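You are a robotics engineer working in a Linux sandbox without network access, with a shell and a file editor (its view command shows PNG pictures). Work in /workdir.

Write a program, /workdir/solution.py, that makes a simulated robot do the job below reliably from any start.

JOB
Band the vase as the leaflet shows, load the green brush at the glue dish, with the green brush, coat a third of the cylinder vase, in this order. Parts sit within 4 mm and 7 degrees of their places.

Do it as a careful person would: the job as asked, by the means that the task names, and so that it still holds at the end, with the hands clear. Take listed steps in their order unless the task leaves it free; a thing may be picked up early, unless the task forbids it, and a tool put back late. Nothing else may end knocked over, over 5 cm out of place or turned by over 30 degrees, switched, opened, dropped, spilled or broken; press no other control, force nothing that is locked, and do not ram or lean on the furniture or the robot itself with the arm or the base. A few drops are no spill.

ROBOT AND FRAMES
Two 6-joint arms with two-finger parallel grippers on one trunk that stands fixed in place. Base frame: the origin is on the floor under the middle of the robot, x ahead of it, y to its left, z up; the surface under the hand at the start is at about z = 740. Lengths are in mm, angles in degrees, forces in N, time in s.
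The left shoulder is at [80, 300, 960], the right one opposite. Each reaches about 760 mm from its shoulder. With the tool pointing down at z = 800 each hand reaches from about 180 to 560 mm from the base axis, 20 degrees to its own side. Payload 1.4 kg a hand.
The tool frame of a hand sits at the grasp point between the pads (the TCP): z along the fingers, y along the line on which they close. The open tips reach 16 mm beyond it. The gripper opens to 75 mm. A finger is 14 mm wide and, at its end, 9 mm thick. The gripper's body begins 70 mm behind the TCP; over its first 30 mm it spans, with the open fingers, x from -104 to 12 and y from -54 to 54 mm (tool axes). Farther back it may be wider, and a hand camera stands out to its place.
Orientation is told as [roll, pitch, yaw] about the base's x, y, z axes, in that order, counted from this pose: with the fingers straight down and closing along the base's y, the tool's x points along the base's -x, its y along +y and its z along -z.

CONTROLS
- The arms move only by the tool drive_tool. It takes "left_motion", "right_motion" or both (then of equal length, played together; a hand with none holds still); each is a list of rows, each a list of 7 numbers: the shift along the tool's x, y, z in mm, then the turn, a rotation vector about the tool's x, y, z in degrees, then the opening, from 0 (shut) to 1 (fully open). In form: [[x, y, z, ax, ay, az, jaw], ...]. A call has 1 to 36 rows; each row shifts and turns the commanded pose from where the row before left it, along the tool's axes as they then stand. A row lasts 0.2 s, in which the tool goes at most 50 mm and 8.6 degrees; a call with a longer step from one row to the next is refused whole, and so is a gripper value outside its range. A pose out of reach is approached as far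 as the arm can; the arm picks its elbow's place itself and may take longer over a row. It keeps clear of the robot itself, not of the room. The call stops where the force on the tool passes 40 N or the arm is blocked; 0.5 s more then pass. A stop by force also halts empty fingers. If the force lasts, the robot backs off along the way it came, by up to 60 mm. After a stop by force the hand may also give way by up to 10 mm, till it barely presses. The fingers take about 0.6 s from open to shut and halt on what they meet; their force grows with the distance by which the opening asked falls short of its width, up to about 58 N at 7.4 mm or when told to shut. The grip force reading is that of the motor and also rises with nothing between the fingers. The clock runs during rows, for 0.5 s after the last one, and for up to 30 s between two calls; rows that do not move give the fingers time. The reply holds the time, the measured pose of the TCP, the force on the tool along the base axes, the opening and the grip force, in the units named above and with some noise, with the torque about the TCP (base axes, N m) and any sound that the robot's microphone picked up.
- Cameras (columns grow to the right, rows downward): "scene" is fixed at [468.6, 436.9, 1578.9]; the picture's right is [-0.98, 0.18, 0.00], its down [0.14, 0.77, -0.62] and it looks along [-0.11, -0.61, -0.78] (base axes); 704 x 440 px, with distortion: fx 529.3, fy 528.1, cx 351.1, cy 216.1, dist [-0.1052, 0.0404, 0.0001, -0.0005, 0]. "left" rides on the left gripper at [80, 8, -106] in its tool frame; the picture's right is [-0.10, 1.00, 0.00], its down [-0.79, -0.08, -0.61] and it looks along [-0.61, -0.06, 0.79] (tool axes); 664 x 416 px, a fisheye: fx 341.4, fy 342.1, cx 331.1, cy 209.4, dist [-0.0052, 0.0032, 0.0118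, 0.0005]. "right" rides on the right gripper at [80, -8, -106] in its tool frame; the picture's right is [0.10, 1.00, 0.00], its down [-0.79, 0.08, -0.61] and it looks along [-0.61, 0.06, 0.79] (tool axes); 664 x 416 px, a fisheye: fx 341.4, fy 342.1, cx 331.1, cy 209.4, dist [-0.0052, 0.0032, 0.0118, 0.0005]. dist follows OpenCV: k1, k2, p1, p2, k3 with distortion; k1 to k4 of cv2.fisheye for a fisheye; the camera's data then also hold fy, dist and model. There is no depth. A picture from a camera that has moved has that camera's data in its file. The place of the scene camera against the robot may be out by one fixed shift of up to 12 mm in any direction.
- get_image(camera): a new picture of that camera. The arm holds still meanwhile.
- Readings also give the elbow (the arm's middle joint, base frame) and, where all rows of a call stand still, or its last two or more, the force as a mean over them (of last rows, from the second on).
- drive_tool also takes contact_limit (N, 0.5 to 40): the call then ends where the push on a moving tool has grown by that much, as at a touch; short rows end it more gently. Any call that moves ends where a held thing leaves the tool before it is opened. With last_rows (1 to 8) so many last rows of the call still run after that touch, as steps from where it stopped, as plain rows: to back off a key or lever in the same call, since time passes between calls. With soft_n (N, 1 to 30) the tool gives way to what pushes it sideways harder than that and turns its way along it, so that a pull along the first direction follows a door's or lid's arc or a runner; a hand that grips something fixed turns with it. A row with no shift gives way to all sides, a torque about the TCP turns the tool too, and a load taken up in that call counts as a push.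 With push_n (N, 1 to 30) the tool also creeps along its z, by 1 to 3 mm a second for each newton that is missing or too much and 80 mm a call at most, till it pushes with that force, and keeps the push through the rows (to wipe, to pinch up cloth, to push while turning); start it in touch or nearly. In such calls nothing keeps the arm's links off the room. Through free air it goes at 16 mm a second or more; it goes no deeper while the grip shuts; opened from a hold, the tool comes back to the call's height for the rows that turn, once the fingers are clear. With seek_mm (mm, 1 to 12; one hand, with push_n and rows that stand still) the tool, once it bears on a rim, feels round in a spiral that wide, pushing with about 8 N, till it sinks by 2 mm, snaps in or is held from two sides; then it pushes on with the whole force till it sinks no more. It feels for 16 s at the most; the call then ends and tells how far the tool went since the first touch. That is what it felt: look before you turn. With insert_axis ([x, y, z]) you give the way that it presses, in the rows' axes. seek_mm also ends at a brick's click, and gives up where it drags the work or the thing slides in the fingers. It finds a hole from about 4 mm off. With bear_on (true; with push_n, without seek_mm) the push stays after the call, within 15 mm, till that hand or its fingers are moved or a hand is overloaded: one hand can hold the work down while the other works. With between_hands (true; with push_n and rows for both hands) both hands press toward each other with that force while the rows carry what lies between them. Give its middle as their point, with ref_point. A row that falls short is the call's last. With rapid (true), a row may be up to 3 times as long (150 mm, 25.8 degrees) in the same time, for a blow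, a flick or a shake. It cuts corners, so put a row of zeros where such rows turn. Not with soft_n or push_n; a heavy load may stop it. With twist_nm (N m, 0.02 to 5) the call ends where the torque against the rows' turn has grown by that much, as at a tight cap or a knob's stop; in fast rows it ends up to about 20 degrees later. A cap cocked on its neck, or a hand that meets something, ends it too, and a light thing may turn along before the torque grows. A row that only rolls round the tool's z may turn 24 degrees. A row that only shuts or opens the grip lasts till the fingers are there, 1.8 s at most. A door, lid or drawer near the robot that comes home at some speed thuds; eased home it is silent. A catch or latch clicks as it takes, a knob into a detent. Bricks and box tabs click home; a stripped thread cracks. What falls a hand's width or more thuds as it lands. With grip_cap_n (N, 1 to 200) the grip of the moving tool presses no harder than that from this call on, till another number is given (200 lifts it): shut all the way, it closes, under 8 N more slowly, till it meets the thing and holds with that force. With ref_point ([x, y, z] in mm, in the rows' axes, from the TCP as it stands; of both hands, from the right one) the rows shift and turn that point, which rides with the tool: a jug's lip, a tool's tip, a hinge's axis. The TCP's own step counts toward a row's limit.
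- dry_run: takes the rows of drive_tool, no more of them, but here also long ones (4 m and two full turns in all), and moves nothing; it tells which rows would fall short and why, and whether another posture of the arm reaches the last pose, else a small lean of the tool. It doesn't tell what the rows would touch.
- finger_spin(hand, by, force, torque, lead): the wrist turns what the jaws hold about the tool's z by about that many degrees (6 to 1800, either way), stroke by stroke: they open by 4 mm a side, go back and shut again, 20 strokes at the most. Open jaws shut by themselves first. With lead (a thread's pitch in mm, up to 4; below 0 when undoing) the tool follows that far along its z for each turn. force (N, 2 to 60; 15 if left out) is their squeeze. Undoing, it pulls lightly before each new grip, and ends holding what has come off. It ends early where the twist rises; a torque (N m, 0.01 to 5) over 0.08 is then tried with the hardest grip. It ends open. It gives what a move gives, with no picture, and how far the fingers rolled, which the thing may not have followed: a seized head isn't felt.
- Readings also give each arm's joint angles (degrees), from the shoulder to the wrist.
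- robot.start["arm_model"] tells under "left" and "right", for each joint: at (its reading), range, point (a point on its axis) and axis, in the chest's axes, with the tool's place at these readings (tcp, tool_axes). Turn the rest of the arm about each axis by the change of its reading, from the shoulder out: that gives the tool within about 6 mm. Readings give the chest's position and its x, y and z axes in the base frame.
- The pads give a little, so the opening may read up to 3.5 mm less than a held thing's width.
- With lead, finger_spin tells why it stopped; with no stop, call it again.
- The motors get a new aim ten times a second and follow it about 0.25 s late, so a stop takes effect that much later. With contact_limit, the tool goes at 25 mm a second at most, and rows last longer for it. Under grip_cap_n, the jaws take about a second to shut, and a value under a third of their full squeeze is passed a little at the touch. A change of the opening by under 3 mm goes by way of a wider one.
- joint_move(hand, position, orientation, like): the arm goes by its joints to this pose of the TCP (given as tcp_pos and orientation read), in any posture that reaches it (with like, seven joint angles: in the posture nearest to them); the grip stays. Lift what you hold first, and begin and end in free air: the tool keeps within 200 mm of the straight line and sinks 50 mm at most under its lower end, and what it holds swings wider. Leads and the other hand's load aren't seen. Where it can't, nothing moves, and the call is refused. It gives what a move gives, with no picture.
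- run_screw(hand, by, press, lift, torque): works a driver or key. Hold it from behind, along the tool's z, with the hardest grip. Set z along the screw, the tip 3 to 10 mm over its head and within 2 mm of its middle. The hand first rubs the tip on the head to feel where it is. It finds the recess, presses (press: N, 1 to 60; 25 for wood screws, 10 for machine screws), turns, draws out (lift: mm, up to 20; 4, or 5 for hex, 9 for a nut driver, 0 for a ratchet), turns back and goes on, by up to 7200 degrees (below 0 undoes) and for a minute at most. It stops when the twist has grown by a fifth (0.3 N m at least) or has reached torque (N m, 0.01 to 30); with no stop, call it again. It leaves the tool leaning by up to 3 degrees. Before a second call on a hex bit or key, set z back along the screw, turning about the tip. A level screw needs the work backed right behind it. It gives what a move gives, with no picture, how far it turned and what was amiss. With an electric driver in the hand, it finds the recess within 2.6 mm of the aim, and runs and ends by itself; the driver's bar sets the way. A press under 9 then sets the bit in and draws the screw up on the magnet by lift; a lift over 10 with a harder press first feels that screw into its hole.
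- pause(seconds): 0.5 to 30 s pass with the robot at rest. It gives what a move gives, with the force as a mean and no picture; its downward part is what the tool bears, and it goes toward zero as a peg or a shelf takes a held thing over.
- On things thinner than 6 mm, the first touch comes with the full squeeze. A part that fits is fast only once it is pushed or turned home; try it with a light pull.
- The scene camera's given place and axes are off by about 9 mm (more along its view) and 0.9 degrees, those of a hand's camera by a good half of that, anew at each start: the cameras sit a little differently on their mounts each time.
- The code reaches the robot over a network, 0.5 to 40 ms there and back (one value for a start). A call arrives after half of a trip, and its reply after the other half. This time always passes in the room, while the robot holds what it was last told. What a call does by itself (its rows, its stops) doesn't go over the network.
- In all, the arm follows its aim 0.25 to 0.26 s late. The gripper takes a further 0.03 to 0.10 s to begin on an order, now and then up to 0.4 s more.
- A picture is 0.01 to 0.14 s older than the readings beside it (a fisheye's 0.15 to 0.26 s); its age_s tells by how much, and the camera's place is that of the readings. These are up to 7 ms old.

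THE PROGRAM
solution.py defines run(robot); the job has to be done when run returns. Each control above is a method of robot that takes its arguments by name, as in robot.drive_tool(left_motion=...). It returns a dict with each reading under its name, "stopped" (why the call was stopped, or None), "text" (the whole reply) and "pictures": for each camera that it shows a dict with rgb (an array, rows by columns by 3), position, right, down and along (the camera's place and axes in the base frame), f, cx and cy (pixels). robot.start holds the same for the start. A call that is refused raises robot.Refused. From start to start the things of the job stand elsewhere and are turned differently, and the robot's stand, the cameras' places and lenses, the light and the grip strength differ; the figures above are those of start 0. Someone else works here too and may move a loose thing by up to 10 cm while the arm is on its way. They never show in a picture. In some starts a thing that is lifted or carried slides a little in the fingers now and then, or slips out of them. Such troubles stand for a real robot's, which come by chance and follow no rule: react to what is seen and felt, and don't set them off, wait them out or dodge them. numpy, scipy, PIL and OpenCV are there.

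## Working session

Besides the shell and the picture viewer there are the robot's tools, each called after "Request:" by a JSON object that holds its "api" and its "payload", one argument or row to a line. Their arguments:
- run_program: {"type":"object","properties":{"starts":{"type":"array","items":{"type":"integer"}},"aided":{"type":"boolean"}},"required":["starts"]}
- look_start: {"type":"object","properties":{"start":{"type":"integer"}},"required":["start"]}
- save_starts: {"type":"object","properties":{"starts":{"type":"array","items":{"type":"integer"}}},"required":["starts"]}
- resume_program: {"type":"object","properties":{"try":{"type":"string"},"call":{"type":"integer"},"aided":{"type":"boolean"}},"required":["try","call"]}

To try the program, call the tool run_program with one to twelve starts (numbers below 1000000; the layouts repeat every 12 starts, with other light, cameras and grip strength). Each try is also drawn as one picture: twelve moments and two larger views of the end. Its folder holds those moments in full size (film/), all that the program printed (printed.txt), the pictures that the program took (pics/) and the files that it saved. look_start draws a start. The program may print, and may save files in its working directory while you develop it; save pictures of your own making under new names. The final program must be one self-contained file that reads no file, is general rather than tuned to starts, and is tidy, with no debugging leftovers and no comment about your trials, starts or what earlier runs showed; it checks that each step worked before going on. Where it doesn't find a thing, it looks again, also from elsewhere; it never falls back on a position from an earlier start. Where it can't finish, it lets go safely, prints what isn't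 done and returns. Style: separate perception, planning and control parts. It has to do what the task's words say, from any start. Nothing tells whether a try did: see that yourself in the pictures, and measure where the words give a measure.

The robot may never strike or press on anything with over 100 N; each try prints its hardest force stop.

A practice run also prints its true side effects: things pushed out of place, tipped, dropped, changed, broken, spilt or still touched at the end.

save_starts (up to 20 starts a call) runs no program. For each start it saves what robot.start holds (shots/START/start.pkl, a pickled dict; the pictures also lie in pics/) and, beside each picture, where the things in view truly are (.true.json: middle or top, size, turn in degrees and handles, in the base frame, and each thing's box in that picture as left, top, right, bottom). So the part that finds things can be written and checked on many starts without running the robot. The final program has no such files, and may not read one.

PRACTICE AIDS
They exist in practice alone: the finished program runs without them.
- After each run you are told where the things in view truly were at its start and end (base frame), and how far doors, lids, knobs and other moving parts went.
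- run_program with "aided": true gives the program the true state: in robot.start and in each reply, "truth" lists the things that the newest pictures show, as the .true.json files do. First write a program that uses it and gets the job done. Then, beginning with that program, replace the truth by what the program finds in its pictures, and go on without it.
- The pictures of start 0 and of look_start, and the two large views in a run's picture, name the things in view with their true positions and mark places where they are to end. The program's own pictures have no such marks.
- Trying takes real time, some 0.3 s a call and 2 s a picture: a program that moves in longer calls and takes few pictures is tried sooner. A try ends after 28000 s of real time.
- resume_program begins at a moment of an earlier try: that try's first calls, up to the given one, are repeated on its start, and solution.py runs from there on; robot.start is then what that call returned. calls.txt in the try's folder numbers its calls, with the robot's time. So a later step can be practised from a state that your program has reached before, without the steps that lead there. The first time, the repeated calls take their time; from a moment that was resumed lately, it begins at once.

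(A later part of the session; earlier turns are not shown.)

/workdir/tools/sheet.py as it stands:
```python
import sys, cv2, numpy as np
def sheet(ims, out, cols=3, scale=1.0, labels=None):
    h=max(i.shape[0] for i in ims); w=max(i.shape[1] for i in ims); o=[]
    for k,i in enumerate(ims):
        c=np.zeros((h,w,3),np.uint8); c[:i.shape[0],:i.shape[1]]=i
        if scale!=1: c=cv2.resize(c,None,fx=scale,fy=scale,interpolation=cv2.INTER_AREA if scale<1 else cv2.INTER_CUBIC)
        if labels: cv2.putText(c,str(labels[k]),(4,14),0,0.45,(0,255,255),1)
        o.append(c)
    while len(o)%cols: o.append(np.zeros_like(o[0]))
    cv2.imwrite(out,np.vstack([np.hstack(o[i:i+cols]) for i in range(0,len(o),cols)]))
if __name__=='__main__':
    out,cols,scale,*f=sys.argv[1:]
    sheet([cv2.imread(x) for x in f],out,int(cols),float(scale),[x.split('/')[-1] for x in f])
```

```bash
cd /workdir && cat src/56_brushwork.py src/60_control.py src/65_hands.py
```

```text
# ======================================================================================
# Planning: how to hold the brush, dip it and stroke with it
# ======================================================================================

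PAINTER, HELPER = "left", "right"
PEN_TILT, PEN_STATION = 80.0, -62.0
END_ON_SPREAD = (2.0, 1.0, 0.1, 1.5, 3.0, 1.0)


def pen_grasps():
    """The painter's grasps: near the handle's end, with the brush nearly along the fingers and its flat face toward them."""
    poses = [pose(turn((PEN_TILT - 180) * Y) @ turn(roll * X), -3 * X) @ pose(position=-PEN_STATION * X) for roll in (90, -90)]
    return [Grasp(in_hand, 7.1, opening=40.0, hand=PAINTER, stand_off=70.0, spread=END_ON_SPREAD) for in_hand in poses]


def cross_grasps(scene, place, space_for):
    """The grasps across its handle with which the helper can take the brush from a place or lay it there, the easiest first."""
    grasps = []
    for opening in (34.0, 25.0, 19.0):
        space = space_for(HELPER, [BRUSH], opening)
        for station, flip, tilt in itertools.product((10, 22, -2, 32), (180, 0), (-8, 5, 18, 30, 40)):
            rotation, handle = tool_rotation(heading(place[:3, 0]) + flip, tilt), carry(place, station * X)
            tool = pose(rotation, handle - 4 * rotation[:, 2])
            fingers = carry_balls(tool, finger_balls(opening))
            ground = np.where(beyond_board(scene.calibration.board, fingers[:, :3])[0] < fingers[:, 3] + 2, BOARD_Z, TABLE_Z)
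            undersides = fingers[:, 2] - fingers[:, 3]
            rise = max((ground - undersides).max(), 0)
            if handle[2] - (undersides.min() + rise) > 3.5:
                tool = shifted(tool, max(rise - 1.5, 0) * Z)
                effort = space.effort([tool, backed_off(tool, 60), shifted(tool, LIFT * Z)], grace=FINGER_GRACE)
                dislike = effort + (34 - opening) / 1.5 + abs(station - 12) / 4 + abs(tilt - 15) / 8 + 3 * (flip == 0)
                grasps.append(Grasp(inverse(tool) @ place, 10.4, dislike, opening, HELPER))
    return sorted((grasp for grasp in grasps if grasp.dislike < math.inf), key=lambda grasp: grasp.dislike)


def plan_handover(held, grasps, space_for):
    """A pose of the brush at which it can pass from one grasp to one of some others, and that one; or None."""
    rng, options = np.random.default_rng(0), []
    for grasp, _ in itertools.product(grasps, range(2500)):
        yaw, slope, roll, *place = rng.uniform((-110, -20, -180, 270, -120, 850), (20, 50, 180, 500, 200, 1050))
        frame = pose(turn(yaw * Z) @ turn(slope * Y) @ turn(roll * X), place)
        margin = 25.0
        for each, share in itertools.product((held, grasp), (0, 1)):
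            if margin > 5:
                joints = solve_joints(each.hand, backed_off(frame @ inverse(each.in_hand), share * each.stand_off))
                margin = min(margin, 0 if joints is None else joint_margin(joints))
        if margin > 5:
            options.append((margin, frame, grasp))
    spaces = {hand: space_for(hand, [BRUSH], 12) for hand in HANDS}

    def effort(frame, grasp):
        room = min(solid.distance(carry(frame, BRUSH.balls[:, :3])).min() for solid in spaces[PAINTER].solids + spaces[PAINTER].ground)
        total = grasp.dislike + (frame[2, 3] - TABLE_Z) / 40 + max(60 - room, 0)
        for one, other in ((held, grasp), (grasp, held)):
            joints, tool = spaces[other.hand].joints_for(frame @ inverse(other.in_hand)), frame @ inverse(one.in_hand)
            if joints is None or room < 35:
                return math.inf
            space = replace(spaces[one.hand], on_tool=hand_balls(one.hand, one.opening))
            tools = [tool, backed_off(tool, one.stand_off)]
            total += space.effort(tools, least_gap=18) / 2
            total += replace(space, other_arm=spaces[other.hand].balls_at(joints)).effort(tools, least_gap=2) / 2
        return total

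    efforts = [(effort(*option[1:]), *option[1:]) for option in sorted(options, key=lambda option: -option[0])[:150]]
    least, frame, grasp = min(efforts, key=lambda entry: entry[0], default=(math.inf, None, None))
    return (frame, grasp) if least < math.inf else None


def tip_frame(in_hand):
    """The frame of the brush's tip in the painter's tool frame: x along the brush, z up the bristles' width."""
    along = in_hand[:3, 0]
    up = unit(np.cross(along, Y))
    return pose(np.c_[along, np.cross(up, along), up], carry(in_hand, BRUSH_TIP * X))


def pointing(tip, yaw, slope, roll=0.0):
    return pose(turn(yaw * Z) @ turn(slope * Y) @ turn(roll * X), tip)


def brush_space(space, in_hand):
    """The painter's room where the bristles are meant to touch."""
    return replace(space, on_tool=np.vstack([hand_balls(PAINTER, 8), carry_balls(in_hand, BRUSH.balls[:-3])]))


DISH_FLOOR, ABOVE_DISH = 2.0, 45.0
BRUSH_PROFILE = np.vstack([np.linspace((0, 0, -10), (-28, 0, -10), 5), np.linspace((-35, 0, -8.6), (-62, 0, -4.8), 5),
                           np.linspace((-72, 0, -5.5), (-130, 0, -5.5), 6), [(0, 0, 10)]])


def room_in_dish(points):
    """How far points in the dish's frame are from its wall: inside of it or above it."""
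    beyond = np.abs(points[:, :2]) - (GLUE_HALF - GLUE_CORNER)
    inside = GLUE_CORNER - np.linalg.norm(np.maximum(beyond, 0), axis=1) - np.minimum(beyond.max(1), 0)
    return np.maximum(inside - 4, points[:, 2] - DISH_HEIGHT).min()


def plan_dip(space, in_hand, dish):
    """The pose of the brush's tip, in the dish's frame, with its lower corner on the floor; or None."""
    space = replace(space, solids=[solid for solid in space.solids if solid.distance(carry(dish, 10 * Z)) > 0])
    options = []
    for swing, slope in itertools.product(range(-60, 61, 10), range(22, 63, 5)):
        yaw = bearing_from(PAINTER, dish[:3, 3]) + swing - heading(dish[:3, 0])
        corners = [pointing(along * direction(yaw) + DISH_FLOOR * Z, yaw, slope) for along in range(-10, 41, 5)]
        tip = max((corner @ pose(position=BRUSH_HALF_WIDTH * Z) for corner in corners), key=lambda tip: room_in_dish(carry(tip, BRUSH_PROFILE)))
        room = room_in_dish(carry(tip, BRUSH_PROFILE))
        if room > 1:
            tool = dish @ tip @ inverse(tip_frame(in_hand))
            options.append((brush_space(space, in_hand).effort([tool, shifted(tool, ABOVE_DISH * Z)]) + 3 * max(9 - room, 0) + slope / 10, tip))
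    least, tip = min(options, key=lambda option: option[0], default=(math.inf, None))
    return tip if least < math.inf else None


STRIPE = 12
STROKE_TOP, STROKE_BOTTOM = 120.0, 44.0
ANGLES_OF_ATTACK = [*itertools.product((14, 25, 36), (8, 18, 30, 42)), (50, 8), (50, 18)]
STRIPE_SHARE = STRIPE / 360 * (STROKE_TOP - STROKE_BOTTOM + 2 * BRUSH_HALF_WIDTH) / VASE.height


@dataclass
class Stroke:
    """A stripe down the vase between its bands. The brush meets the glass at the grazing angle, whose sign tells from which side."""
    azimuth: float
    grazing: float
    slope: float
    effort: float = math.inf

    def tool(self, in_hand, vase, height, gap, back=0.0):
        """The tool's pose with the tip at a height on the vase and a gap from it, drawn back from there along the brush.

        The tip's edge lies along the glass, with its upper and its lower end pressed a little harder from stripe to stripe."""
        tip = carry(vase, height * Z) + (VASE.radius + gap) * direction(self.azimuth)
        yaw = self.azimuth + math.copysign(90, self.grazing) + self.grazing
        roll = math.atan(math.sin(self.slope * RAD) * math.tan(self.grazing * RAD)) / RAD + (4 if self.azimuth // STRIPE % 2 else -4)
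        return pointing(tip, yaw, self.slope, roll) @ pose(position=-back * X) @ inverse(tip_frame(in_hand))

    def pressing(self, in_hand, vase, height, harder):
        """The tool's pose that presses the tip on. High up the vase gives way; lower down the wrist has to, which it does sideways."""
        sideways = 1 + 4.5 * (STROKE_TOP - height) / (STROKE_TOP - STROKE_BOTTOM) + harder
        return self.tool(in_hand, vase, height, -4 - sideways, sideways * abs(math.sin(self.grazing * RAD)))

    def way_out(self, in_hand, vase, height):
        return [self.tool(in_hand, vase, height, 10), self.tool(in_hand, vase, height, 18, 45)]


def plan_stroke(space, in_hand, vase, azimuth):
    """The easiest stroke down a stripe; its effort is infinite where there is none."""
    space, strokes = brush_space(space, in_hand), []
    for (grazing, slope), side in itertools.product(ANGLES_OF_ATTACK, (-1, 1)):
        stroke = Stroke(azimuth, side * grazing, slope)
        ends = [stroke.tool(in_hand, vase, height, gap, back) for gap, back in ((-10, 0), (18, 45)) for height in (STROKE_TOP, STROKE_BOTTOM)]
        stroke.effort = space.effort(ends, least_gap=8) + max(25 - grazing, 3 * (grazing - 25)) / 6 + slope / 5
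        strokes.append(stroke)
    return min(strokes, key=lambda stroke: stroke.effort)


def easy_stripes(space, in_hand, vase):
    """The azimuths of the stripes that the brush can reach."""
    return [azimuth for azimuth in range(0, 360, STRIPE) if plan_stroke(space, in_hand, vase, azimuth).effort < math.inf]


def interleaved(stripes, bearing):
    """Stripes in three sweeps to and fro round the near side, so that neighbours are brushed with different loads."""
    stripes = sorted(stripes, key=lambda azimuth: (azimuth - bearing) % 360)
    return stripes[0::3] + stripes[1::3][::-1] + stripes[2::3]


# ======================================================================================
# Control: one arm
# ======================================================================================

ROW_TIME, ROW_SHIFT, ROW_TURN, ROWS_PER_CALL = 0.2, 49.0, 8.4, 36
JOINT_SPEED = np.array([40.0, 30.0, 30.0, 45.0, 45.0, 45.0])
FRICTION = np.array([0.38, 0.0, 0.8, 0.55, 0.62, 0.68])
FRICTION_PER_NM = np.array([0.0, 0.165, 0.0, 0.0, 0.0, 0.0])
RESTING_LEAD = 0.3
LIMIT_RESERVE = np.array([2.0, 2.0, 4.0, 1.2, 3.0, 2.0])
JOINT_GIVE = np.array([0.72, 0.72, 0.72, 5.7, 5.7, 5.7])
SHOULDER, SHOULDER_LAG = 1, 0.45


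class Setback(Exception):
    """A step has not gone as planned."""


class Arm:
    """Drives one arm. Its joints stick, so the command has to lead each of them by its friction."""

    def __init__(self, robot, hand, listeners):
        self.robot, self.hand, self.listeners = robot, hand, listeners
        self.joints = self.opening = None
        self.read(robot.start)
        self.command = self.joints
        self.jaw = FULL_OPENING
        self.side = np.zeros(6)
        self.bias = np.zeros(6)
        self.extra_friction = np.zeros(6)
        self.held = self.in_hand = self.grasp = None
        listeners.append(self.read)

    @property
    def posture(self):
        return Posture(self.hand, self.joints, self.side, self.opening)

    @property
    def angles(self):
        """The joints' angles as they would read without backlash."""
        return self.joints - BACKLASH * self.side

    def read(self, reply):
        joints = solve_joints(self.hand, read_pose(reply, self.hand), slack=30)
        self.joints = self.joints if joints is None else joints
        self.opening = reply[self.hand + "_opening"]

    def friction(self, joints):
        return FRICTION + self.extra_friction + FRICTION_PER_NM * np.abs(gravity_torques(link_frames(self.hand, joints)))

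    def offset(self, joints):
        """How far the command has to stand from a posture to hold it, with the load in the hand."""
        if self.held is None:
            return self.bias
        frames = link_frames(self.hand, joints)
        levers = joint_jacobian(frames, self.held.middle(frames[6] @ self.in_hand))[2] / RAD / 1000
        return self.bias + JOINT_GIVE * self.held.weight * levers

    def rows(self, commands):
        """Rows of drive_tool that pass through these postures, and the posture at the end of each."""
        rows, ends, last = [], [], self.command
        for command in np.clip(commands, JOINT_LOW - LIMIT_RESERVE, JOINT_HIGH + LIMIT_RESERVE):
            whole = difference(tool_pose(self.hand, command), tool_pose(self.hand, last))
            count = math.ceil(1.02 * max(length(whole[:3]) / ROW_SHIFT, length(whole[3:]) / ROW_TURN, 0.1))
            for end in np.linspace(last, command, count + 1)[1:]:
                step = inverse(tool_pose(self.hand, last)) @ tool_pose(self.hand, end)
                rows.append([*step[:3, 3].tolist(), *turn_vector(step[:3, :3]).tolist(), self.jaw / FULL_OPENING])
                ends.append(end)
                last = end
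        return rows, ends

    def play(self, commands):
        """Send postures to the robot as they are."""
        rows, ends = self.rows(commands)
        for first in range(0, len(rows), ROWS_PER_CALL):
            batch = slice(first, first + ROWS_PER_CALL)
            try:
                reply = self.robot.drive_tool(**{self.hand + "_motion": rows[batch]})
            except self.robot.Refused as refusal:
                raise Setback(f"a move of the {self.hand} arm was refused: {refusal}") from refusal
            for listener in self.listeners:
                listener(reply)
            self.command = ends[batch][-1]
            if reply["stopped"]:
                self.command = self.joints
                raise Setback(f"the {self.hand} arm stopped: {reply['stopped']}")
            if "out of reach" in reply["text"]:
                self.take_over(reply)
                raise Setback(f"a move of the {self.hand} arm fell short")

    def take_over(self, reply):
        """Command the arm to where a reply has it, after the robot has changed the command on its own."""
        self.command = self.joints
        with contextlib.suppress(self.robot.Refused):
            self.read(self.robot.joint_move(hand=self.hand, position=reply[self.hand + "_tcp_pos"], orientation=reply[self.hand + "_orientation"]))

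    def wait(self, rows=2):
        self.play([self.command] * rows)

    def timed(self, path, speed):
        """A posture for each row along a path, with a gentle start and end, and how each joint is turning there."""
        tools = tool_pose(self.hand, path)
        steps = np.array([difference(b, a) for a, b in zip(tools, tools[1:])])
        seconds = np.max([np.linalg.norm(steps[:, :3], axis=1) / speed, np.linalg.norm(steps[:, 3:], axis=1) / min(38, speed / 3),
                          (np.abs(np.diff(path, axis=0)) / JOINT_SPEED).max(1)], axis=0)
        clock = np.r_[0, np.cumsum(seconds + 1e-6)]
        count = math.ceil(clock[-1] / ROW_TIME) + (2 if speed > 60 else 0)
        pace = np.minimum(np.minimum(np.arange(count), np.arange(count)[::-1]) + 1, 3 if speed > 60 else 1)
        times = np.r_[0, np.cumsum(pace)] / pace.sum() * clock[-1]
        postures = np.column_stack([np.interp(times, clock, angles) for angles in path.T])
        return postures[1:], np.tanh(np.diff(postures, axis=0) * (count / 0.2) * (pace.mean() / pace)[:, None])

    def follow(self, path, speed=210.0, free=True):
        """Move along a path of postures and come to rest at its end. A move in free air also teaches the arm's sag."""
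        postures, turning = self.timed(path, speed)
        friction = self.friction(postures)
        commands = postures + [self.offset(joints) for joints in postures] + (friction + BACKLASH) * turning
        side = np.clip(self.side + turning.sum(0) * 0.5, -1, 1)
        self.side = np.where(np.abs(turning[-1]) > 0.5, np.sign(turning[-1]), side)
        take_up = path[0] + self.offset(path[0]) + 0.7 * friction[0] * turning[0]
        goal = postures[-1] + BACKLASH * self.side
        self.play([take_up, *commands, commands[-1], goal + self.offset(goal) + RESTING_LEAD * friction[-1] * self.side])
        if free and np.abs(goal - self.joints).max() > 1.5:
            self.wait()
        elif free:
            short = (goal - self.joints) * (np.abs(turning[-1]) > 0.9)
            self.bias = self.bias + 0.5 * short
            self.extra_friction = self.extra_friction + 0.08 * short * self.side

    def wiggle(self, joints, angles):
        """Bring a few joints to their angles in spite of friction, by a swing about them that dies away."""
        centre, swing = self.command.copy(), np.zeros(6)
        centre[joints] = angles + self.offset(self.joints)[joints]
        swing[joints] = self.friction(self.joints)[joints]
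        self.side = np.where(swing > 0, 0, self.side)
        self.play([centre + swing * size * (-1) ** k for k, size in enumerate(np.linspace(2.8, 1.0, 12))] + [centre] * 2)

    def turn_shoulder(self, angle):
        """Turn the shoulder alone, slowly, while friction holds the other joints still."""
        lead = math.copysign(self.friction(self.joints)[SHOULDER], angle)
        start = self.joints[SHOULDER] + self.offset(self.joints)[SHOULDER] + lead
        end = start + angle + math.copysign(SHOULDER_LAG, angle)
        angles = np.r_[np.linspace(start, end, math.ceil(abs(end - start) / 0.35) + 1), end, end - 0.7 * lead]
        commands = np.tile(self.command, (len(angles), 1))
        commands[:, SHOULDER] = angles
        self.side = np.where(np.arange(6) == SHOULDER, np.sign(angle), self.side)
        self.play(commands)

    def grip(self, opening):
        self.jaw = opening
        self.wait()


# ======================================================================================
# Control: both arms and the cameras
# ======================================================================================

class Worker:
    """Looks, and moves the arms through the scene."""

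    def __init__(self, robot):
        self.robot, self.scene = robot, Scene()
        self.calibration = self.scene.calibration
        listeners = []
        self.arms = {hand: Arm(robot, hand, listeners) for hand in HANDS}

    def tool(self, hand):
        return self.calibration.tool(self.arms[hand].posture)

    def missing(self):
        held = [arm.held for arm in self.arms.values()]
        return [kind for kind in KINDS if kind not in self.scene.places and kind not in held]

    def on_tool(self, hand):
        arm = self.arms[hand]
        held = [] if arm.held is None else [carry_balls(arm.in_hand, arm.held.balls)]
        return np.vstack([hand_balls(hand, arm.opening), *held])

    def space(self, hand, without=()):
        other = OTHER[hand]
        other_arm = body_balls(self.calibration.frames(other, self.arms[other].joints), self.on_tool(other))
        solids = self.scene.solids(without) + self.scene.unexplored(self.missing())
        return Space(self.calibration, hand, self.on_tool(hand), self.scene.ground(), solids, other_arm)

    def empty_space(self, hand, without=(), opening=FULL_OPENING):
        """The room for a hand that is open and empty."""
        return replace(self.space(hand, without), on_tool=hand_balls(hand, opening))

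    def view_of(self, picture, camera):
        """A picture, placed as well as is known, with the robot's own body marked in it."""
        view = View(picture)
        view.posture = self.arms[camera].posture if camera in HANDS else None
        view.pose = self.calibration.camera(view)[0]
        for hand, arm in self.arms.items():
            if hand == camera:
                for hull in gripper_hulls(hand, arm.opening):
                    view.hide(carry(self.tool(hand), hull))
            else:
                view.hide_behind_balls(body_balls(self.calibration.frames(hand, arm.joints), hand_balls(hand, arm.opening)))
        view.hide_behind_boxes([solid for solid in TRUNK if not solid.round])
        return view

    def look(self, camera, learn=True):
        """A new view. What it shows of the board improves the calibration, unless that is to hold still."""
        view = self.view_of(self.robot.get_image(camera=camera)["pictures"][camera], camera)
        if learn and self.calibration.board_settled:
            self.calibration.learn(view)
        return view

    def try_go(self, hand, postures, space=None):
        """Go to the first of some postures to which there is a clear way."""
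        space = space or self.space(hand)
        for joints in itertools.islice(postures, 5):
            path = None if joints is None else space.route(self.arms[hand].angles, joints)
            if path is not None:
                self.arms[hand].follow(path)
                return True
        return False

    def go(self, hand, tool):
        if not self.try_go(hand, [self.calibration.joints_for(hand, tool, slack=1.5)]):
            raise Setback(f"there is no clear way for the {hand} hand")

    def slide(self, hand, tool, speed=50.0, free=True):
        """Move the tool in a straight line, to one pose or through several."""
        path, space = [self.arms[hand].angles], self.space(hand)
        for corner in np.reshape(tool, (-1, 4, 4)):
            leg = space.line(path[-1], corner, 3)
            if leg is None:
                raise Setback(f"the {hand} hand cannot reach that far")
            path.extend(leg[1:])
        self.arms[hand].follow(np.array(path), speed, free)

    def reach(self, hand, tool, speed=40.0, within=2.0):
        """Slide to a pose, and once more if the joints have stuck short of it."""
        self.slide(hand, tool, speed)
        if length(difference(self.tool(hand), tool)[:3]) > within:
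            self.slide(hand, tool, speed / 2, free=False)

    def withdraw(self, hand, distance):
        """Draw a hand back along its fingers, as far as it can up to a distance."""
        space, arm = self.space(hand), self.arms[hand]
        for share in (1.0, 0.7, 0.4):
            path = space.line(arm.angles, backed_off(self.tool(hand), share * distance))
            if path is not None and space.clearance(path[-1]) > min(space.clearance(path[0]), 5):
                return arm.follow(path, 80)

    def back_out(self, hand):
        """Take a hand that is near something straight away from it. A part may be on its seat, so it only goes up."""
        space, arm, tool = self.space(hand), self.arms[hand], self.tool(hand)
        gap = space.clearance(arm.angles)
        ways = [Z] if arm.held in (PEDESTAL, *SEATS) else [-tool[:3, 2], Z]
        for way, distance in itertools.product(ways, (90, 130, 50)):
            path = space.line(arm.angles, shifted(tool, distance * way))
            if gap < 20 and path is not None and space.clearance(path[-1]) > max(gap + 3, -5 if arm.held else -math.inf):
                return arm.follow(path, 70)

    def is_parked(self, hand):
        return length(difference(self.tool(hand), parking_pose(hand))[:3]) < 25

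    def park(self, hand):
        if not self.is_parked(hand):
            self.go(hand, parking_pose(hand))

    def park_both(self):
        """Park the hands in whichever order leaves them a way."""
        with contextlib.suppress(Setback):
            self.park("left")
        self.park("right")
        self.park("left")

    def look_at(self, hand, point, distance, elevation, space=None):
        """A view of a point from about this distance and height, or None where the hand cannot get one."""
        space = space or self.space(hand)
        return self.look(hand) if self.try_go(hand, viewpoints(space, point, distance, elevation)) else None

    def descent(self, hand, point):
        """How a point on the tool moves per degree of each joint, and per mm that the shoulder alone lowers it."""
        slopes = joint_jacobian(self.calibration.frames(hand, self.arms[hand].joints), point)[:3]
        return slopes, slopes[:, SHOULDER] / -slopes[2, SHOULDER]

    def nudge(self, hand, point, shift, within):
        """Shift a point on the tool sideways, by tenths of a mm, counted across the way that it will descend."""
        arm = self.arms[hand]
        on_tool, goal = local(self.tool(hand), point), point + shift
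        slopes, downward = self.descent(hand, point)
        across = np.c_[np.eye(2), downward[:2]]
        pairs = ([3, 4], [2, 4], [3, 0], [2, 0])
        joints = next((pair for pair in pairs if np.linalg.svd(across @ slopes[:, pair])[1][-1] > 1.3), pairs[-1])
        trim = np.zeros(2)
        for _ in range(3):
            miss = across @ (goal - carry(self.tool(hand), on_tool))
            if length(miss) < within:
                break
            angles = arm.angles[joints] + np.linalg.solve(across @ slopes[:, joints], miss)
            arm.wiggle(joints, angles + trim)
            trim += 0.6 * (angles - arm.angles[joints])

    def lower(self, hand, point, distance):
        """Lower a point on the tool by the shoulder alone, till it is there or meets something. Tells how far it went."""
        on_tool, travel = local(self.tool(hand), point), 0.0
        for _ in range(3):
            self.arms[hand].turn_shoulder((travel - distance) / self.descent(hand, point)[0][2, SHOULDER])
            before, travel = travel, point[2] - carry(self.tool(hand), on_tool)[2]
            if (distance - travel) * np.sign(distance) < 3 or abs(travel - before) < 1.5:
                break
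        return travel
```

```bash
cd /workdir && cat src/70_assembly.py src/90_run.py; cat /tmp/t5.py; cat tools/dev.py; cat tools/show.py
```

```text
# ======================================================================================
# The job: finding the things and putting the vase together
# ======================================================================================

LAST_GAP, FIRST_DEPTH = 10.0, 12.0


class Builder(Worker):
    """Finds things, takes them and seats them."""

    def begin(self):
        """Learn how the cameras sit, clear the view and find the board roughly."""
        pictures = self.robot.start["pictures"]
        for hand, arm in self.arms.items():
            self.calibration.find_mount(View(pictures[hand]), arm.posture)
        views = [self.view_of(picture, camera) for camera, picture in pictures.items()]
        for hand in HANDS:
            with contextlib.suppress(Setback):
                self.slide(hand, parking_pose(hand), 200)
        self.calibration.expect_board(views + [self.look("scene")])

    def locate(self):
        """Look around, round by round, until no thing is missing."""
        views = []
        for looks in lookouts(self.calibration.board, self.scene.last_seen(self.missing())):
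            for hand, point, distance, elevation in looks:
                self.park(OTHER[hand])
                views.append(self.look_at(hand, point, distance, elevation))
            self.park(hand)
            views = [view for view in views if view is not None] + [self.look("scene")]
            if not self.calibration.board_settled or sum(map(self.calibration.revise, views)) < 2:
                self.calibration.settle_board(views)
                for view in views:
                    self.calibration.revise(view)
            self.scene.find(views, self.missing())
            if not self.missing():
                return
        raise Setback("the " + " and the ".join(kind.name for kind in self.missing()) + " cannot be found")

    def confirm(self, views, kind, spread=None):
        if not self.scene.confirm(views, kind, spread):
            raise Setback(f"the {kind.name} is not where it was")

    def holder_of(self, kind):
        return next((hand for hand, arm in self.arms.items() if arm.held is kind), None)

    def close_on(self, kind, grasp, spread=None):
        """Come up to a thing, looking on the way, and grip it."""
        hand, arm = grasp.hand, self.arms[grasp.hand]

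        def aim():
            return self.scene.places[kind] @ inverse(grasp.in_hand)

        arm.grasp = grasp
        arm.grip(grasp.opening)
        self.go(hand, backed_off(aim(), grasp.stand_off))
        self.confirm([self.look(hand)], kind, spread)
        self.slide(hand, backed_off(aim(), 0.55 * grasp.stand_off), 60)
        self.confirm([self.look(hand)], kind, spread)
        self.reach(hand, aim())
        arm.grip(0)
        place = self.scene.lift(kind)
        if abs(arm.opening - grasp.width) > 3.5:
            raise Setback(f"the fingers have not closed on the {kind.name}")
        arm.held, arm.in_hand = kind, squared(kind, inverse(self.tool(hand)) @ place, grasp)

    def take(self, kind, grasp):
        self.close_on(kind, grasp)
        self.slide(grasp.hand, shifted(self.tool(grasp.hand), LIFT * Z), free=False)
        self.check_grip(grasp.hand)

    def check_grip(self, hand, view=None):
        """See how the held thing sits in the fingers."""
        arm = self.arms[hand]
        in_hand = self.scene.in_hand([view or self.look(hand, learn=False)], arm.held, self.tool(hand), arm.in_hand, arm.grasp.spread)
        if in_hand is None:
            raise Setback(f"the {arm.held.name} does not sit in the fingers as it should")
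        arm.in_hand = in_hand

    def release(self, hand):
        """Open the fingers, and believe the thing to stay where it is."""
        arm = self.arms[hand]
        self.scene.places[arm.held] = self.tool(hand) @ arm.in_hand
        arm.held = None
        arm.grip(arm.grasp.opening)

    def fetch(self, kind):
        """Take a part so that it can be seated, after moving it first if it lies too awkwardly."""
        for moved in (False, True):
            self.park_both()
            grasp = plan_grasp(self.scene, kind, self.scene.places[kind], clasps(kind), self.empty_space)
            if grasp is not None:
                return self.take(kind, grasp)
            if not moved:
                self.move(kind)
        raise Setback(f"no hand can take the {kind.name}")

    def move(self, kind):
        """Stand a round thing on a better place."""
        self.park_both()
        plan = plan_move(self.scene, kind, self.empty_space)
        if plan is None:
            raise Setback(f"no hand can move the {kind.name} to a better place")
        grasp, site = plan
        self.take(kind, grasp)
        self.set_down(grasp.hand, [site])

    def set_down(self, hand, sites):
        """Stand a held round thing on the first of some level places that will do."""
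        arm = self.arms[hand]
        kind, space = arm.held, self.empty_space(hand, opening=arm.grasp.opening)
        for site in sites:
            effort, spin = best_arrival(space, arm.in_hand, site, 0)
            if effort < math.inf:
                break
        else:
            raise Setback(f"the {kind.name} cannot be set down")
        self.go(hand, shifted(spun(site, spin), HOVER * Z) @ inverse(arm.in_hand))
        self.check_grip(hand)
        self.slide(hand, shifted(spun(site, spin), -3 * Z) @ inverse(arm.in_hand), 25, free=False)
        self.release(hand)
        self.scene.places[kind] = self.scene.levelled(self.scene.places[kind])
        self.withdraw(hand, 80)
        self.confirm([self.look(hand)], kind)

    def watch(self, hand, point, tools):
        """Have a hand look at a point from the side, out of the way of some poses of the other hand."""
        space, other = self.space(hand), self.space(OTHER[hand])
        busy = [other.balls_at(joints) for joints in map(other.joints_for, tools) if joints is not None]
        view = self.look_at(hand, point, 230, 20, replace(space, other_arm=np.vstack([space.other_arm, *busy])))
        if view is None:
            raise Setback(f"the {hand} hand finds no place to watch from")
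        return view

    def line_up(self, hand, approach, aside):
        """Bring a held part square over its seat, or as far aside of it as asked. Gives its foot and the gap that is left."""
        doubt = 4.0
        for _ in range(8):
            measured = approach.measure({camera: self.look(camera, learn=False) for camera in HANDS}, self.tool(hand), doubt)
            if measured is None:
                raise Setback(f"the {approach.kind.name} and its seat are not both to be seen")
            (offset, lean), doubt = measured, 2.0
            self.arms[hand].in_hand = approach.seen[hand][0]
            part = self.tool(hand) @ self.arms[hand].in_hand
            foot, gap = part[:3, 3], -offset[2]
            downward = self.descent(hand, foot)[1]
            miss = offset + aside - gap * downward
            if length(lean) > 2.0 or length(miss) > 4.0 or not 4 < gap < 18:
                self.slide(hand, nudged(part, np.r_[offset + aside - LAST_GAP * downward, lean]) @ inverse(part) @ self.tool(hand), 25)
            elif length(miss) > approach.seat.slack:
                self.nudge(hand, foot, miss, 0.6 * approach.seat.slack)
            else:
                break
        return foot, gap

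    def insert(self, hand, approach):
        """Lower a part into the mouth of its seat, trying a little to each side if it stands on the rim. Gives its depth."""
        outward = direction(bearing_from(hand, self.tool(hand)[:3, 3]))
        for aside in (0 * Z, 0 * Z, outward, -outward, np.cross(Z, outward), np.cross(outward, Z)):
            foot, gap = self.line_up(hand, approach, aside * approach.seat.slack)
            travel = self.lower(hand, foot, gap + FIRST_DEPTH)
            if travel > gap + 5.5:
                return travel - gap
            self.lower(hand, foot - travel * Z, -LAST_GAP)
        raise Setback(f"the {approach.kind.name} does not go into its seat")

    def seat(self, kind):
        """Put a part on its base, under the eyes of both hands."""
        if self.holder_of(kind) is None:
            self.fetch(kind)
        hand, seat = self.holder_of(kind), SEATS[kind]
        arm, watcher = self.arms[hand], OTHER[hand]
        mouth, depth = seat_of(self.scene, kind, arm.in_hand)
        effort, spin = best_arrival(self.empty_space(hand, [VASE]), arm.in_hand, mouth, depth)
        if effort == math.inf:
            self.set_down(hand, free_sites(self.scene, kind, mouth)[:30:3])
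            raise Setback(f"the {kind.name} cannot be brought to its seat in this grip")

        def tool_at(height):
            return spun(self.scene.places[seat.base], spin) @ pose(position=(seat.mouth + height) * Z) @ inverse(arm.in_hand)

        self.go(hand, tool_at(HOVER))
        self.check_grip(hand)
        self.confirm([self.watch(watcher, mouth[:3, 3], [tool_at(-depth), backed_off(tool_at(-depth), 80)])], seat.base)
        entered = self.insert(hand, Approach(self.scene, kind, arm.in_hand))
        home = depth + (2 if depth >= seat.mouth - seat.rest else 0)
        self.slide(hand, shifted(self.tool(hand), (entered - home) * mouth[:3, 2]), 30, free=False)
        self.release(hand)
        self.withdraw(hand, 85)
        views = [self.look(hand), self.look_at(watcher, carry(self.scene.places[seat.base], (seat.rest + 15) * Z), 240, 25)]
        if not self.scene.check_seat([view for view in views if view], kind):
            raise Setback(f"the {kind.name} does not sit in its place")


# ======================================================================================
# The job: its steps in their order
# ======================================================================================

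MOST_SETBACKS = 14


class Job(Painter):
    def __init__(self, robot):
        super().__init__(robot)
        self.inspected = False

    def steps(self):
        """Each step's name, whether it is done, and what does it."""
        scene, coat, tower = self.scene, self.coat, self.scene.tower()
        standing = VASE in tower or PEDESTAL in tower and is_good_site(scene, scene.places[PEDESTAL])
        yield "find the things", not self.missing(), self.locate
        yield "stand the pedestal within reach", standing, lambda: self.build(self.move, PEDESTAL)
        for kind in SEATS:
            yield f"seat the {kind.name}", kind in tower, lambda kind=kind: self.build(self.seat, kind)
        yield "take the brush", coat.finished or self.holder_of(BRUSH) == PAINTER, self.take_brush
        yield "load the brush", coat.finished or coat.charge > 0, self.load
        yield "coat a third of the vase", coat.finished, self.brush_stripe
        yield "put the brush back", self.holder_of(BRUSH) is None, self.put_brush_back
        yield "check the banded vase", self.inspected, self.inspect

    def build(self, action, kind):
        """Do a step of the assembly. It needs free hands, and the coating has to come after it."""
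        self.coat, self.inspected = Coat(), False
        self.put_away(keep=kind if kind is not PEDESTAL else None)
        action(kind)

    def put_away(self, keep=None):
        for hand, arm in self.arms.items():
            if arm.held is BRUSH:
                self.put_brush_back()
            elif arm.held not in (None, keep):
                self.set_down(hand, free_sites(self.scene, arm.held, self.tool(hand))[:30:3])

    def inspect(self):
        """See that the vase and its bands still sit as they should."""
        self.park_both()
        views = [self.look_at(HELPER, VASE.middle(self.scene.places[VASE]), 280, 25) or self.look("scene")]
        self.confirm(views, PEDESTAL)
        for kind in (WIDE_BAND, LIPPED_BAND):
            if not self.scene.check_seat(views, kind):
                raise Setback(f"the {kind.name} does not sit in its place")
        self.inspected = True

    def recover(self):
        """After a setback: note what has left the fingers, and get the hands clear."""
        for hand, arm in self.arms.items():
            with contextlib.suppress(Setback):
                arm.wait()
            if arm.held is not None and abs(arm.opening - arm.grasp.width) > 4.5:
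                self.scene.lose(arm.held, self.tool(hand) @ arm.in_hand)
                arm.held = None
            self.scene.places.pop(arm.held, None)
        for hand, arm in self.arms.items():
            with contextlib.suppress(Setback):
                if arm.held is None and arm.jaw == 0:
                    arm.grip(arm.grasp.opening)
                self.back_out(hand)

    def work(self):
        setbacks = 0
        while setbacks < MOST_SETBACKS:
            name, action = next(((name, action) for name, done, action in self.steps() if not done), (None, None))
            if action is None:
                break
            try:
                action()
            except Setback as setback:
                setbacks += 1
                print(f"Setback in '{name}': {setback}.")
                self.recover()
        self.finish()

    def finish(self):
        """Let go of what is still held, get the hands clear and say how the job stands."""
        undone = [name for name, done, _ in self.steps() if not done]
        with contextlib.suppress(Setback):
            self.put_away()
        with contextlib.suppress(Setback):
            self.park_both()
        if undone:
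            print("Not done: " + "; ".join(undone) + ".")
        else:
            print(f"Done: the vase is banded, and {len(self.coat.done)} stripes of glue cover about {self.coat.share:.0%} of it.")


def run(robot):
    job = Job(robot)
    job.begin()
    job.work()
__name__='m'; exec(open('/workdir/tools/show.py').read())
v,w,*rest=views_of('027',[8,7,9,12,15]); P=v.places[BRUSH]; L=v.shot['tools']['left']; S=Scene()
a,sup=anchored(v,gripper_shape('left',7.3),L,(5,5,5,.6,.6,.6)); print(sup, difference(a.pose,v.pose))
H=S.in_hand([a],BRUSH,L,inverse(L)@P,(3,.3,5,.3,2,1)); print((inverse(L)@P)[:3,3],(inverse(L)@P)[:3,0],H[:3,3],H[:3,0], shows_glue(a,L@H))
for u in [w]+rest:
    H=S.in_hand([u],BRUSH,u.shot['tools']['left'],H,END_ON_SPREAD); print(H[:3,3],H[:3,0],'tail',carry(H,-106*X),'tip',carry(H,106*X))
s=4; im=canvas(a,s,0.45); draw(im,a,BRUSH.shape,L@H,s,(0,255,255),1.2); draw(im,a,gripper_shape('left',7.3),L,s,(0,0,255),1.5)
cv2.imwrite('/tmp/b.png',around(im,a,carry(P,-40*X),s,150)[300:950])
import glob, pickle, json, sys, time, os
for f in sorted(glob.glob('/workdir/src/*.py')): exec(compile(open(f).read(), f, 'exec'))
sys.path.insert(0, '/workdir/tools')
from sheet import sheet
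np.set_printoptions(precision=2, suppress=True, linewidth=200)
def load_start(i): return pickle.load(open(f'/workdir/shots/{i}/start.pkl', 'rb'))
def start_truth(i):
    th = {}
    for c in ['scene', 'left', 'right']:
        for k in range(i % 12, 32, 12):
            for t in json.load(open(f'/workdir/shots/{k}/pics/000_{c}.true.json'))['things']: th[t['name']] = t
    return th
def canvas(view, s=2, gamma=0.8, mask=False):
    im = (255 * np.clip(view.rgb / 1.15, 0, 1) ** gamma).astype(np.uint8)[..., ::-1].copy()
    if mask: im[view.free * view.open_to < 9000] = (im[view.free * view.open_to < 9000] * [1, 0.6, 1]).astype(np.uint8)
    return cv2.resize(im, None, fx=s, fy=s, interpolation=cv2.INTER_CUBIC)
def dots(im, px, s=2, col=(0, 0, 255), r=1):
    for u in px:
        if abs(u).max() < 3000: cv2.circle(im, tuple(np.round(((u + 0.5) * s - 0.5) * 8).astype(int)), int(r * 8), col, -1, cv2.LINE_AA, 3)
def draw(im, view, shape, frame, s=2, col=(0, 0, 255), r=1):
    P = carry(frame, shape(local(frame, view.eye)).points); dots(im, view.project(P)[view.sees(P)], s, col, r)
def around(im, view, point, s=2, size=90):
    u = np.round(view.project(point) * s).astype(int); p = cv2.copyMakeBorder(im, size * s, size * s, size * s, size * s, 0)
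    u = np.clip(u, 0, [im.shape[1], im.shape[0]]); return p[u[1]:u[1] + 2 * size * s, u[0]:u[0] + 2 * size * s]
def fit_mount(view, hand, opening):
    view.pose = nominal_mount(hand); T = transport(view.eye, np.zeros(3))
    m = align([view], finger_shape(hand, opening), pose(), T @ np.diag(np.square([4.5, 3.5, 5, .3, .05, .3])) @ T.T, 800)
    view.pose = view.given
    return inverse(m.pose) @ nominal_mount(hand), m.support
def mask_hand(view, hand, mount, opening):
    tool = view.pose @ inverse(mount)
    for hull in gripper_hulls(hand, opening): view.hide(carry(tool, hull))
def fit_params(make, p, groups, sig, rounds=4, width=(2, 1.2, 0.8, 0.7, 0.7, 0.7, 0.7, 0.7)):
    """make(p)->shape; groups: list of [views, pose, spread]; joint fit of shape parameters."""
    p = np.array(p, float); p0 = p.copy(); n = len(p); sig = np.broadcast_to(sig, n)
    for it in range(rounds):
        H = np.diag(1 / sig ** 2.); bb = (p0 - p) / sig ** 2; sup = []; poses = []
        for views, guess, spread in groups:
            cov = np.diag(np.square(spread)) if np.ndim(spread) == 1 else spread
            m = align(views, make(p), guess, cov, 100); sup.append(m.support); poses.append(m.pose); A = []; y = []
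            for v in views:
                eye = local(m.pose, v.eye); out = make(p)(eye); pts, px, nr = out.in_view(v, m.pose); vis = v.sees(pts)
                if vis.sum() < 3: continue
                J, pl, su = edges_near(v, out, m.pose, np.zeros((6, 6))); vote = su * np.exp(-.5 * (pl / width[it]) ** 2); j = vote.argmax(1); w = np.sqrt(vote.max(1)); r = pl[np.arange(len(j)), j]
                try: Jp = np.stack([((v.project(carry(m.pose, make(p + 1e-4 * e)(eye).points)) - px) * nr).sum(1)[vis] / 1e-4 for e in np.eye(n)], 1)
                except ValueError: continue
                A.append(np.c_[Jp, J] * w[:, None]); y.append(r * w)
            if not A: continue
            A = np.vstack(A); y = np.concatenate(y); N = A.T @ A / .6 ** 2; b = A.T @ y / .6 ** 2; P = np.linalg.inv(cov + 1e-6 * np.eye(6)); N[n:, n:] += P; b[n:] -= P @ difference(m.pose, guess)
            K = N[:n, n:] @ np.linalg.inv(N[n:, n:]); H += N[:n, :n] - K @ N[n:, :n]; bb += b[:n] - K @ b[n:]
        p = p + np.linalg.solve(H, bb); print(it, 'support', np.percentile(sup, [0, 10, 50, 90]), p)
    return p, poses

NAMES = dict(pedestal='pedestal', vase='cylinder vase', wide='wide', lipped='lipped', brush='green brush', dish='dish', leaflet='leaflet', board='project board')
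def pick_truth(truths, n):
    return next((t for k, t in truths.items() if NAMES[n] in k), None)
def load_pic(path):
    p = json.load(open(path[:-4] + '.json')); p['rgb'] = cv2.imread(path)[..., ::-1]; return p
def load_run(folder, only=None):
    """views of a rig run, with poses, masks and the truth restated in the run's own gauge"""
    shots, log, cal = pickle.load(open(folder + '/shots.pkl', 'rb')); C = Calibration(); vars(C).update(cal)
    files = sorted(f for f in glob.glob(folder + '/pics/*.png') if not os.path.basename(f).startswith('000_'))[-len(shots):]
    truths = {}; out = []
    for s in shots[::-1]:
        for t in s['truth'] or []: truths[t['name']] = t
    for s, f in zip(shots, files):
        for t in s['truth'] or []: truths[t['name']] = t
        if only and not only(s): continue
        v = View(load_pic(f)); v.pose = s['pose']; v.shot = s; v.label = s['label']; v.cam = s['cam']; v.file = f; v.truths = dict(truths); v.cal = C; v.posture = None if s['cam'] == 'scene' else Posture(**s['postures'][s['cam']])
        for h in HANDS:
            P = Posture(**s['postures'][h])
            if h == s['cam']:
                for hull in gripper_hulls(h, P.opening): v.hide(carry(s['tools'][h], hull))
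            else: v.hide_behind_balls(body_balls(C.frames(h, P.joints), hand_balls(h, P.opening)))
        v.hide_behind_boxes(TRUNK[:3])
        out.append(v)
    return out, C
def true_pose(v, n):
    """upright pose of a thing's centre in the gauge of the run"""
    B = pick_truth(v.truths, 'board'); t = pick_truth(v.truths, n)
    G = v.cal.board @ inverse(flat_pose(*B['centre'][:2], BOARD_Z, B['yaw']))
    return G @ flat_pose(*t['centre'], t['yaw']), t['tilt']
# show.py RUN out.png scale size  n[:what] ...   : views with the believed outlines (red) and the true ones (green), cropped around a thing
exec(open('/workdir/tools/dev.py').read())
KN = dict(pedestal=PEDESTAL, vase=VASE, wide=WIDE_BAND, lipped=LIPPED_BAND, brush=BRUSH, dish=DISH)
def views_of(run, wanted):
    folder = glob.glob(f'/workdir/runs/{run}*')[0]; shots = pickle.load(open(folder + '/shots.pkl', 'rb'))[0]; ns = {shots[k]['n'] for k in wanted}
    vs, C = load_run(folder, lambda s: s['n'] in ns); by = {v.shot['n']: v for v in vs}
    out = [by[shots[k]['n']] for k in wanted]
    for v in out:
        v.places = {k: v.shot['places'][k.name] for k in KINDS if k.name in v.shot['places']}
        for h, (n, H) in v.shot['held'].items(): v.places[next(k for k in KINDS if k.name == n)] = v.shot['tools'][h] @ H
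    return out
if __name__ == '__main__':
    run, out, s, size = sys.argv[1], sys.argv[2], int(sys.argv[3]), int(sys.argv[4]); tiles = []
    specs = [a.split(':') for a in sys.argv[5:]]
    for v, sp in zip(views_of(run, [int(a[0]) for a in specs]), specs):
        im = canvas(v, s)
        if len(sp) < 4 or sp[3] != 'raw':
            for k, P in v.places.items():
                if k is not LEAFLET: draw(im, v, shape_among([k], v.places), P, s, (0, 0, 255), 0.8)
        if len(sp) > 1: im = around(im, v, carry(v.places[KN[sp[1]]], (float(sp[2]) if len(sp) > 2 else 0) * (X if sp[1] == 'brush' else Z)), s, size)
        im = im.copy(); cv2.putText(im, f'V{sp[0]} {v.cam}', (4, 16), 0, 0.55, (0, 255, 255), 1); tiles.append(im)
    cols = max(1, min(len(tiles), 1500 // tiles[0].shape[1])); H, W = max(t.shape[0] for t in tiles), max(t.shape[1] for t in tiles)
    tiles = [cv2.copyMakeBorder(t, 0, H - t.shape[0], 0, W - t.shape[1], 0) for t in tiles]; tiles += [tiles[0] * 0] * (-len(tiles) % cols)
    cv2.imwrite(out, np.vstack([np.hstack(tiles[k:k + cols]) for k in range(0, len(tiles), cols)]))
```

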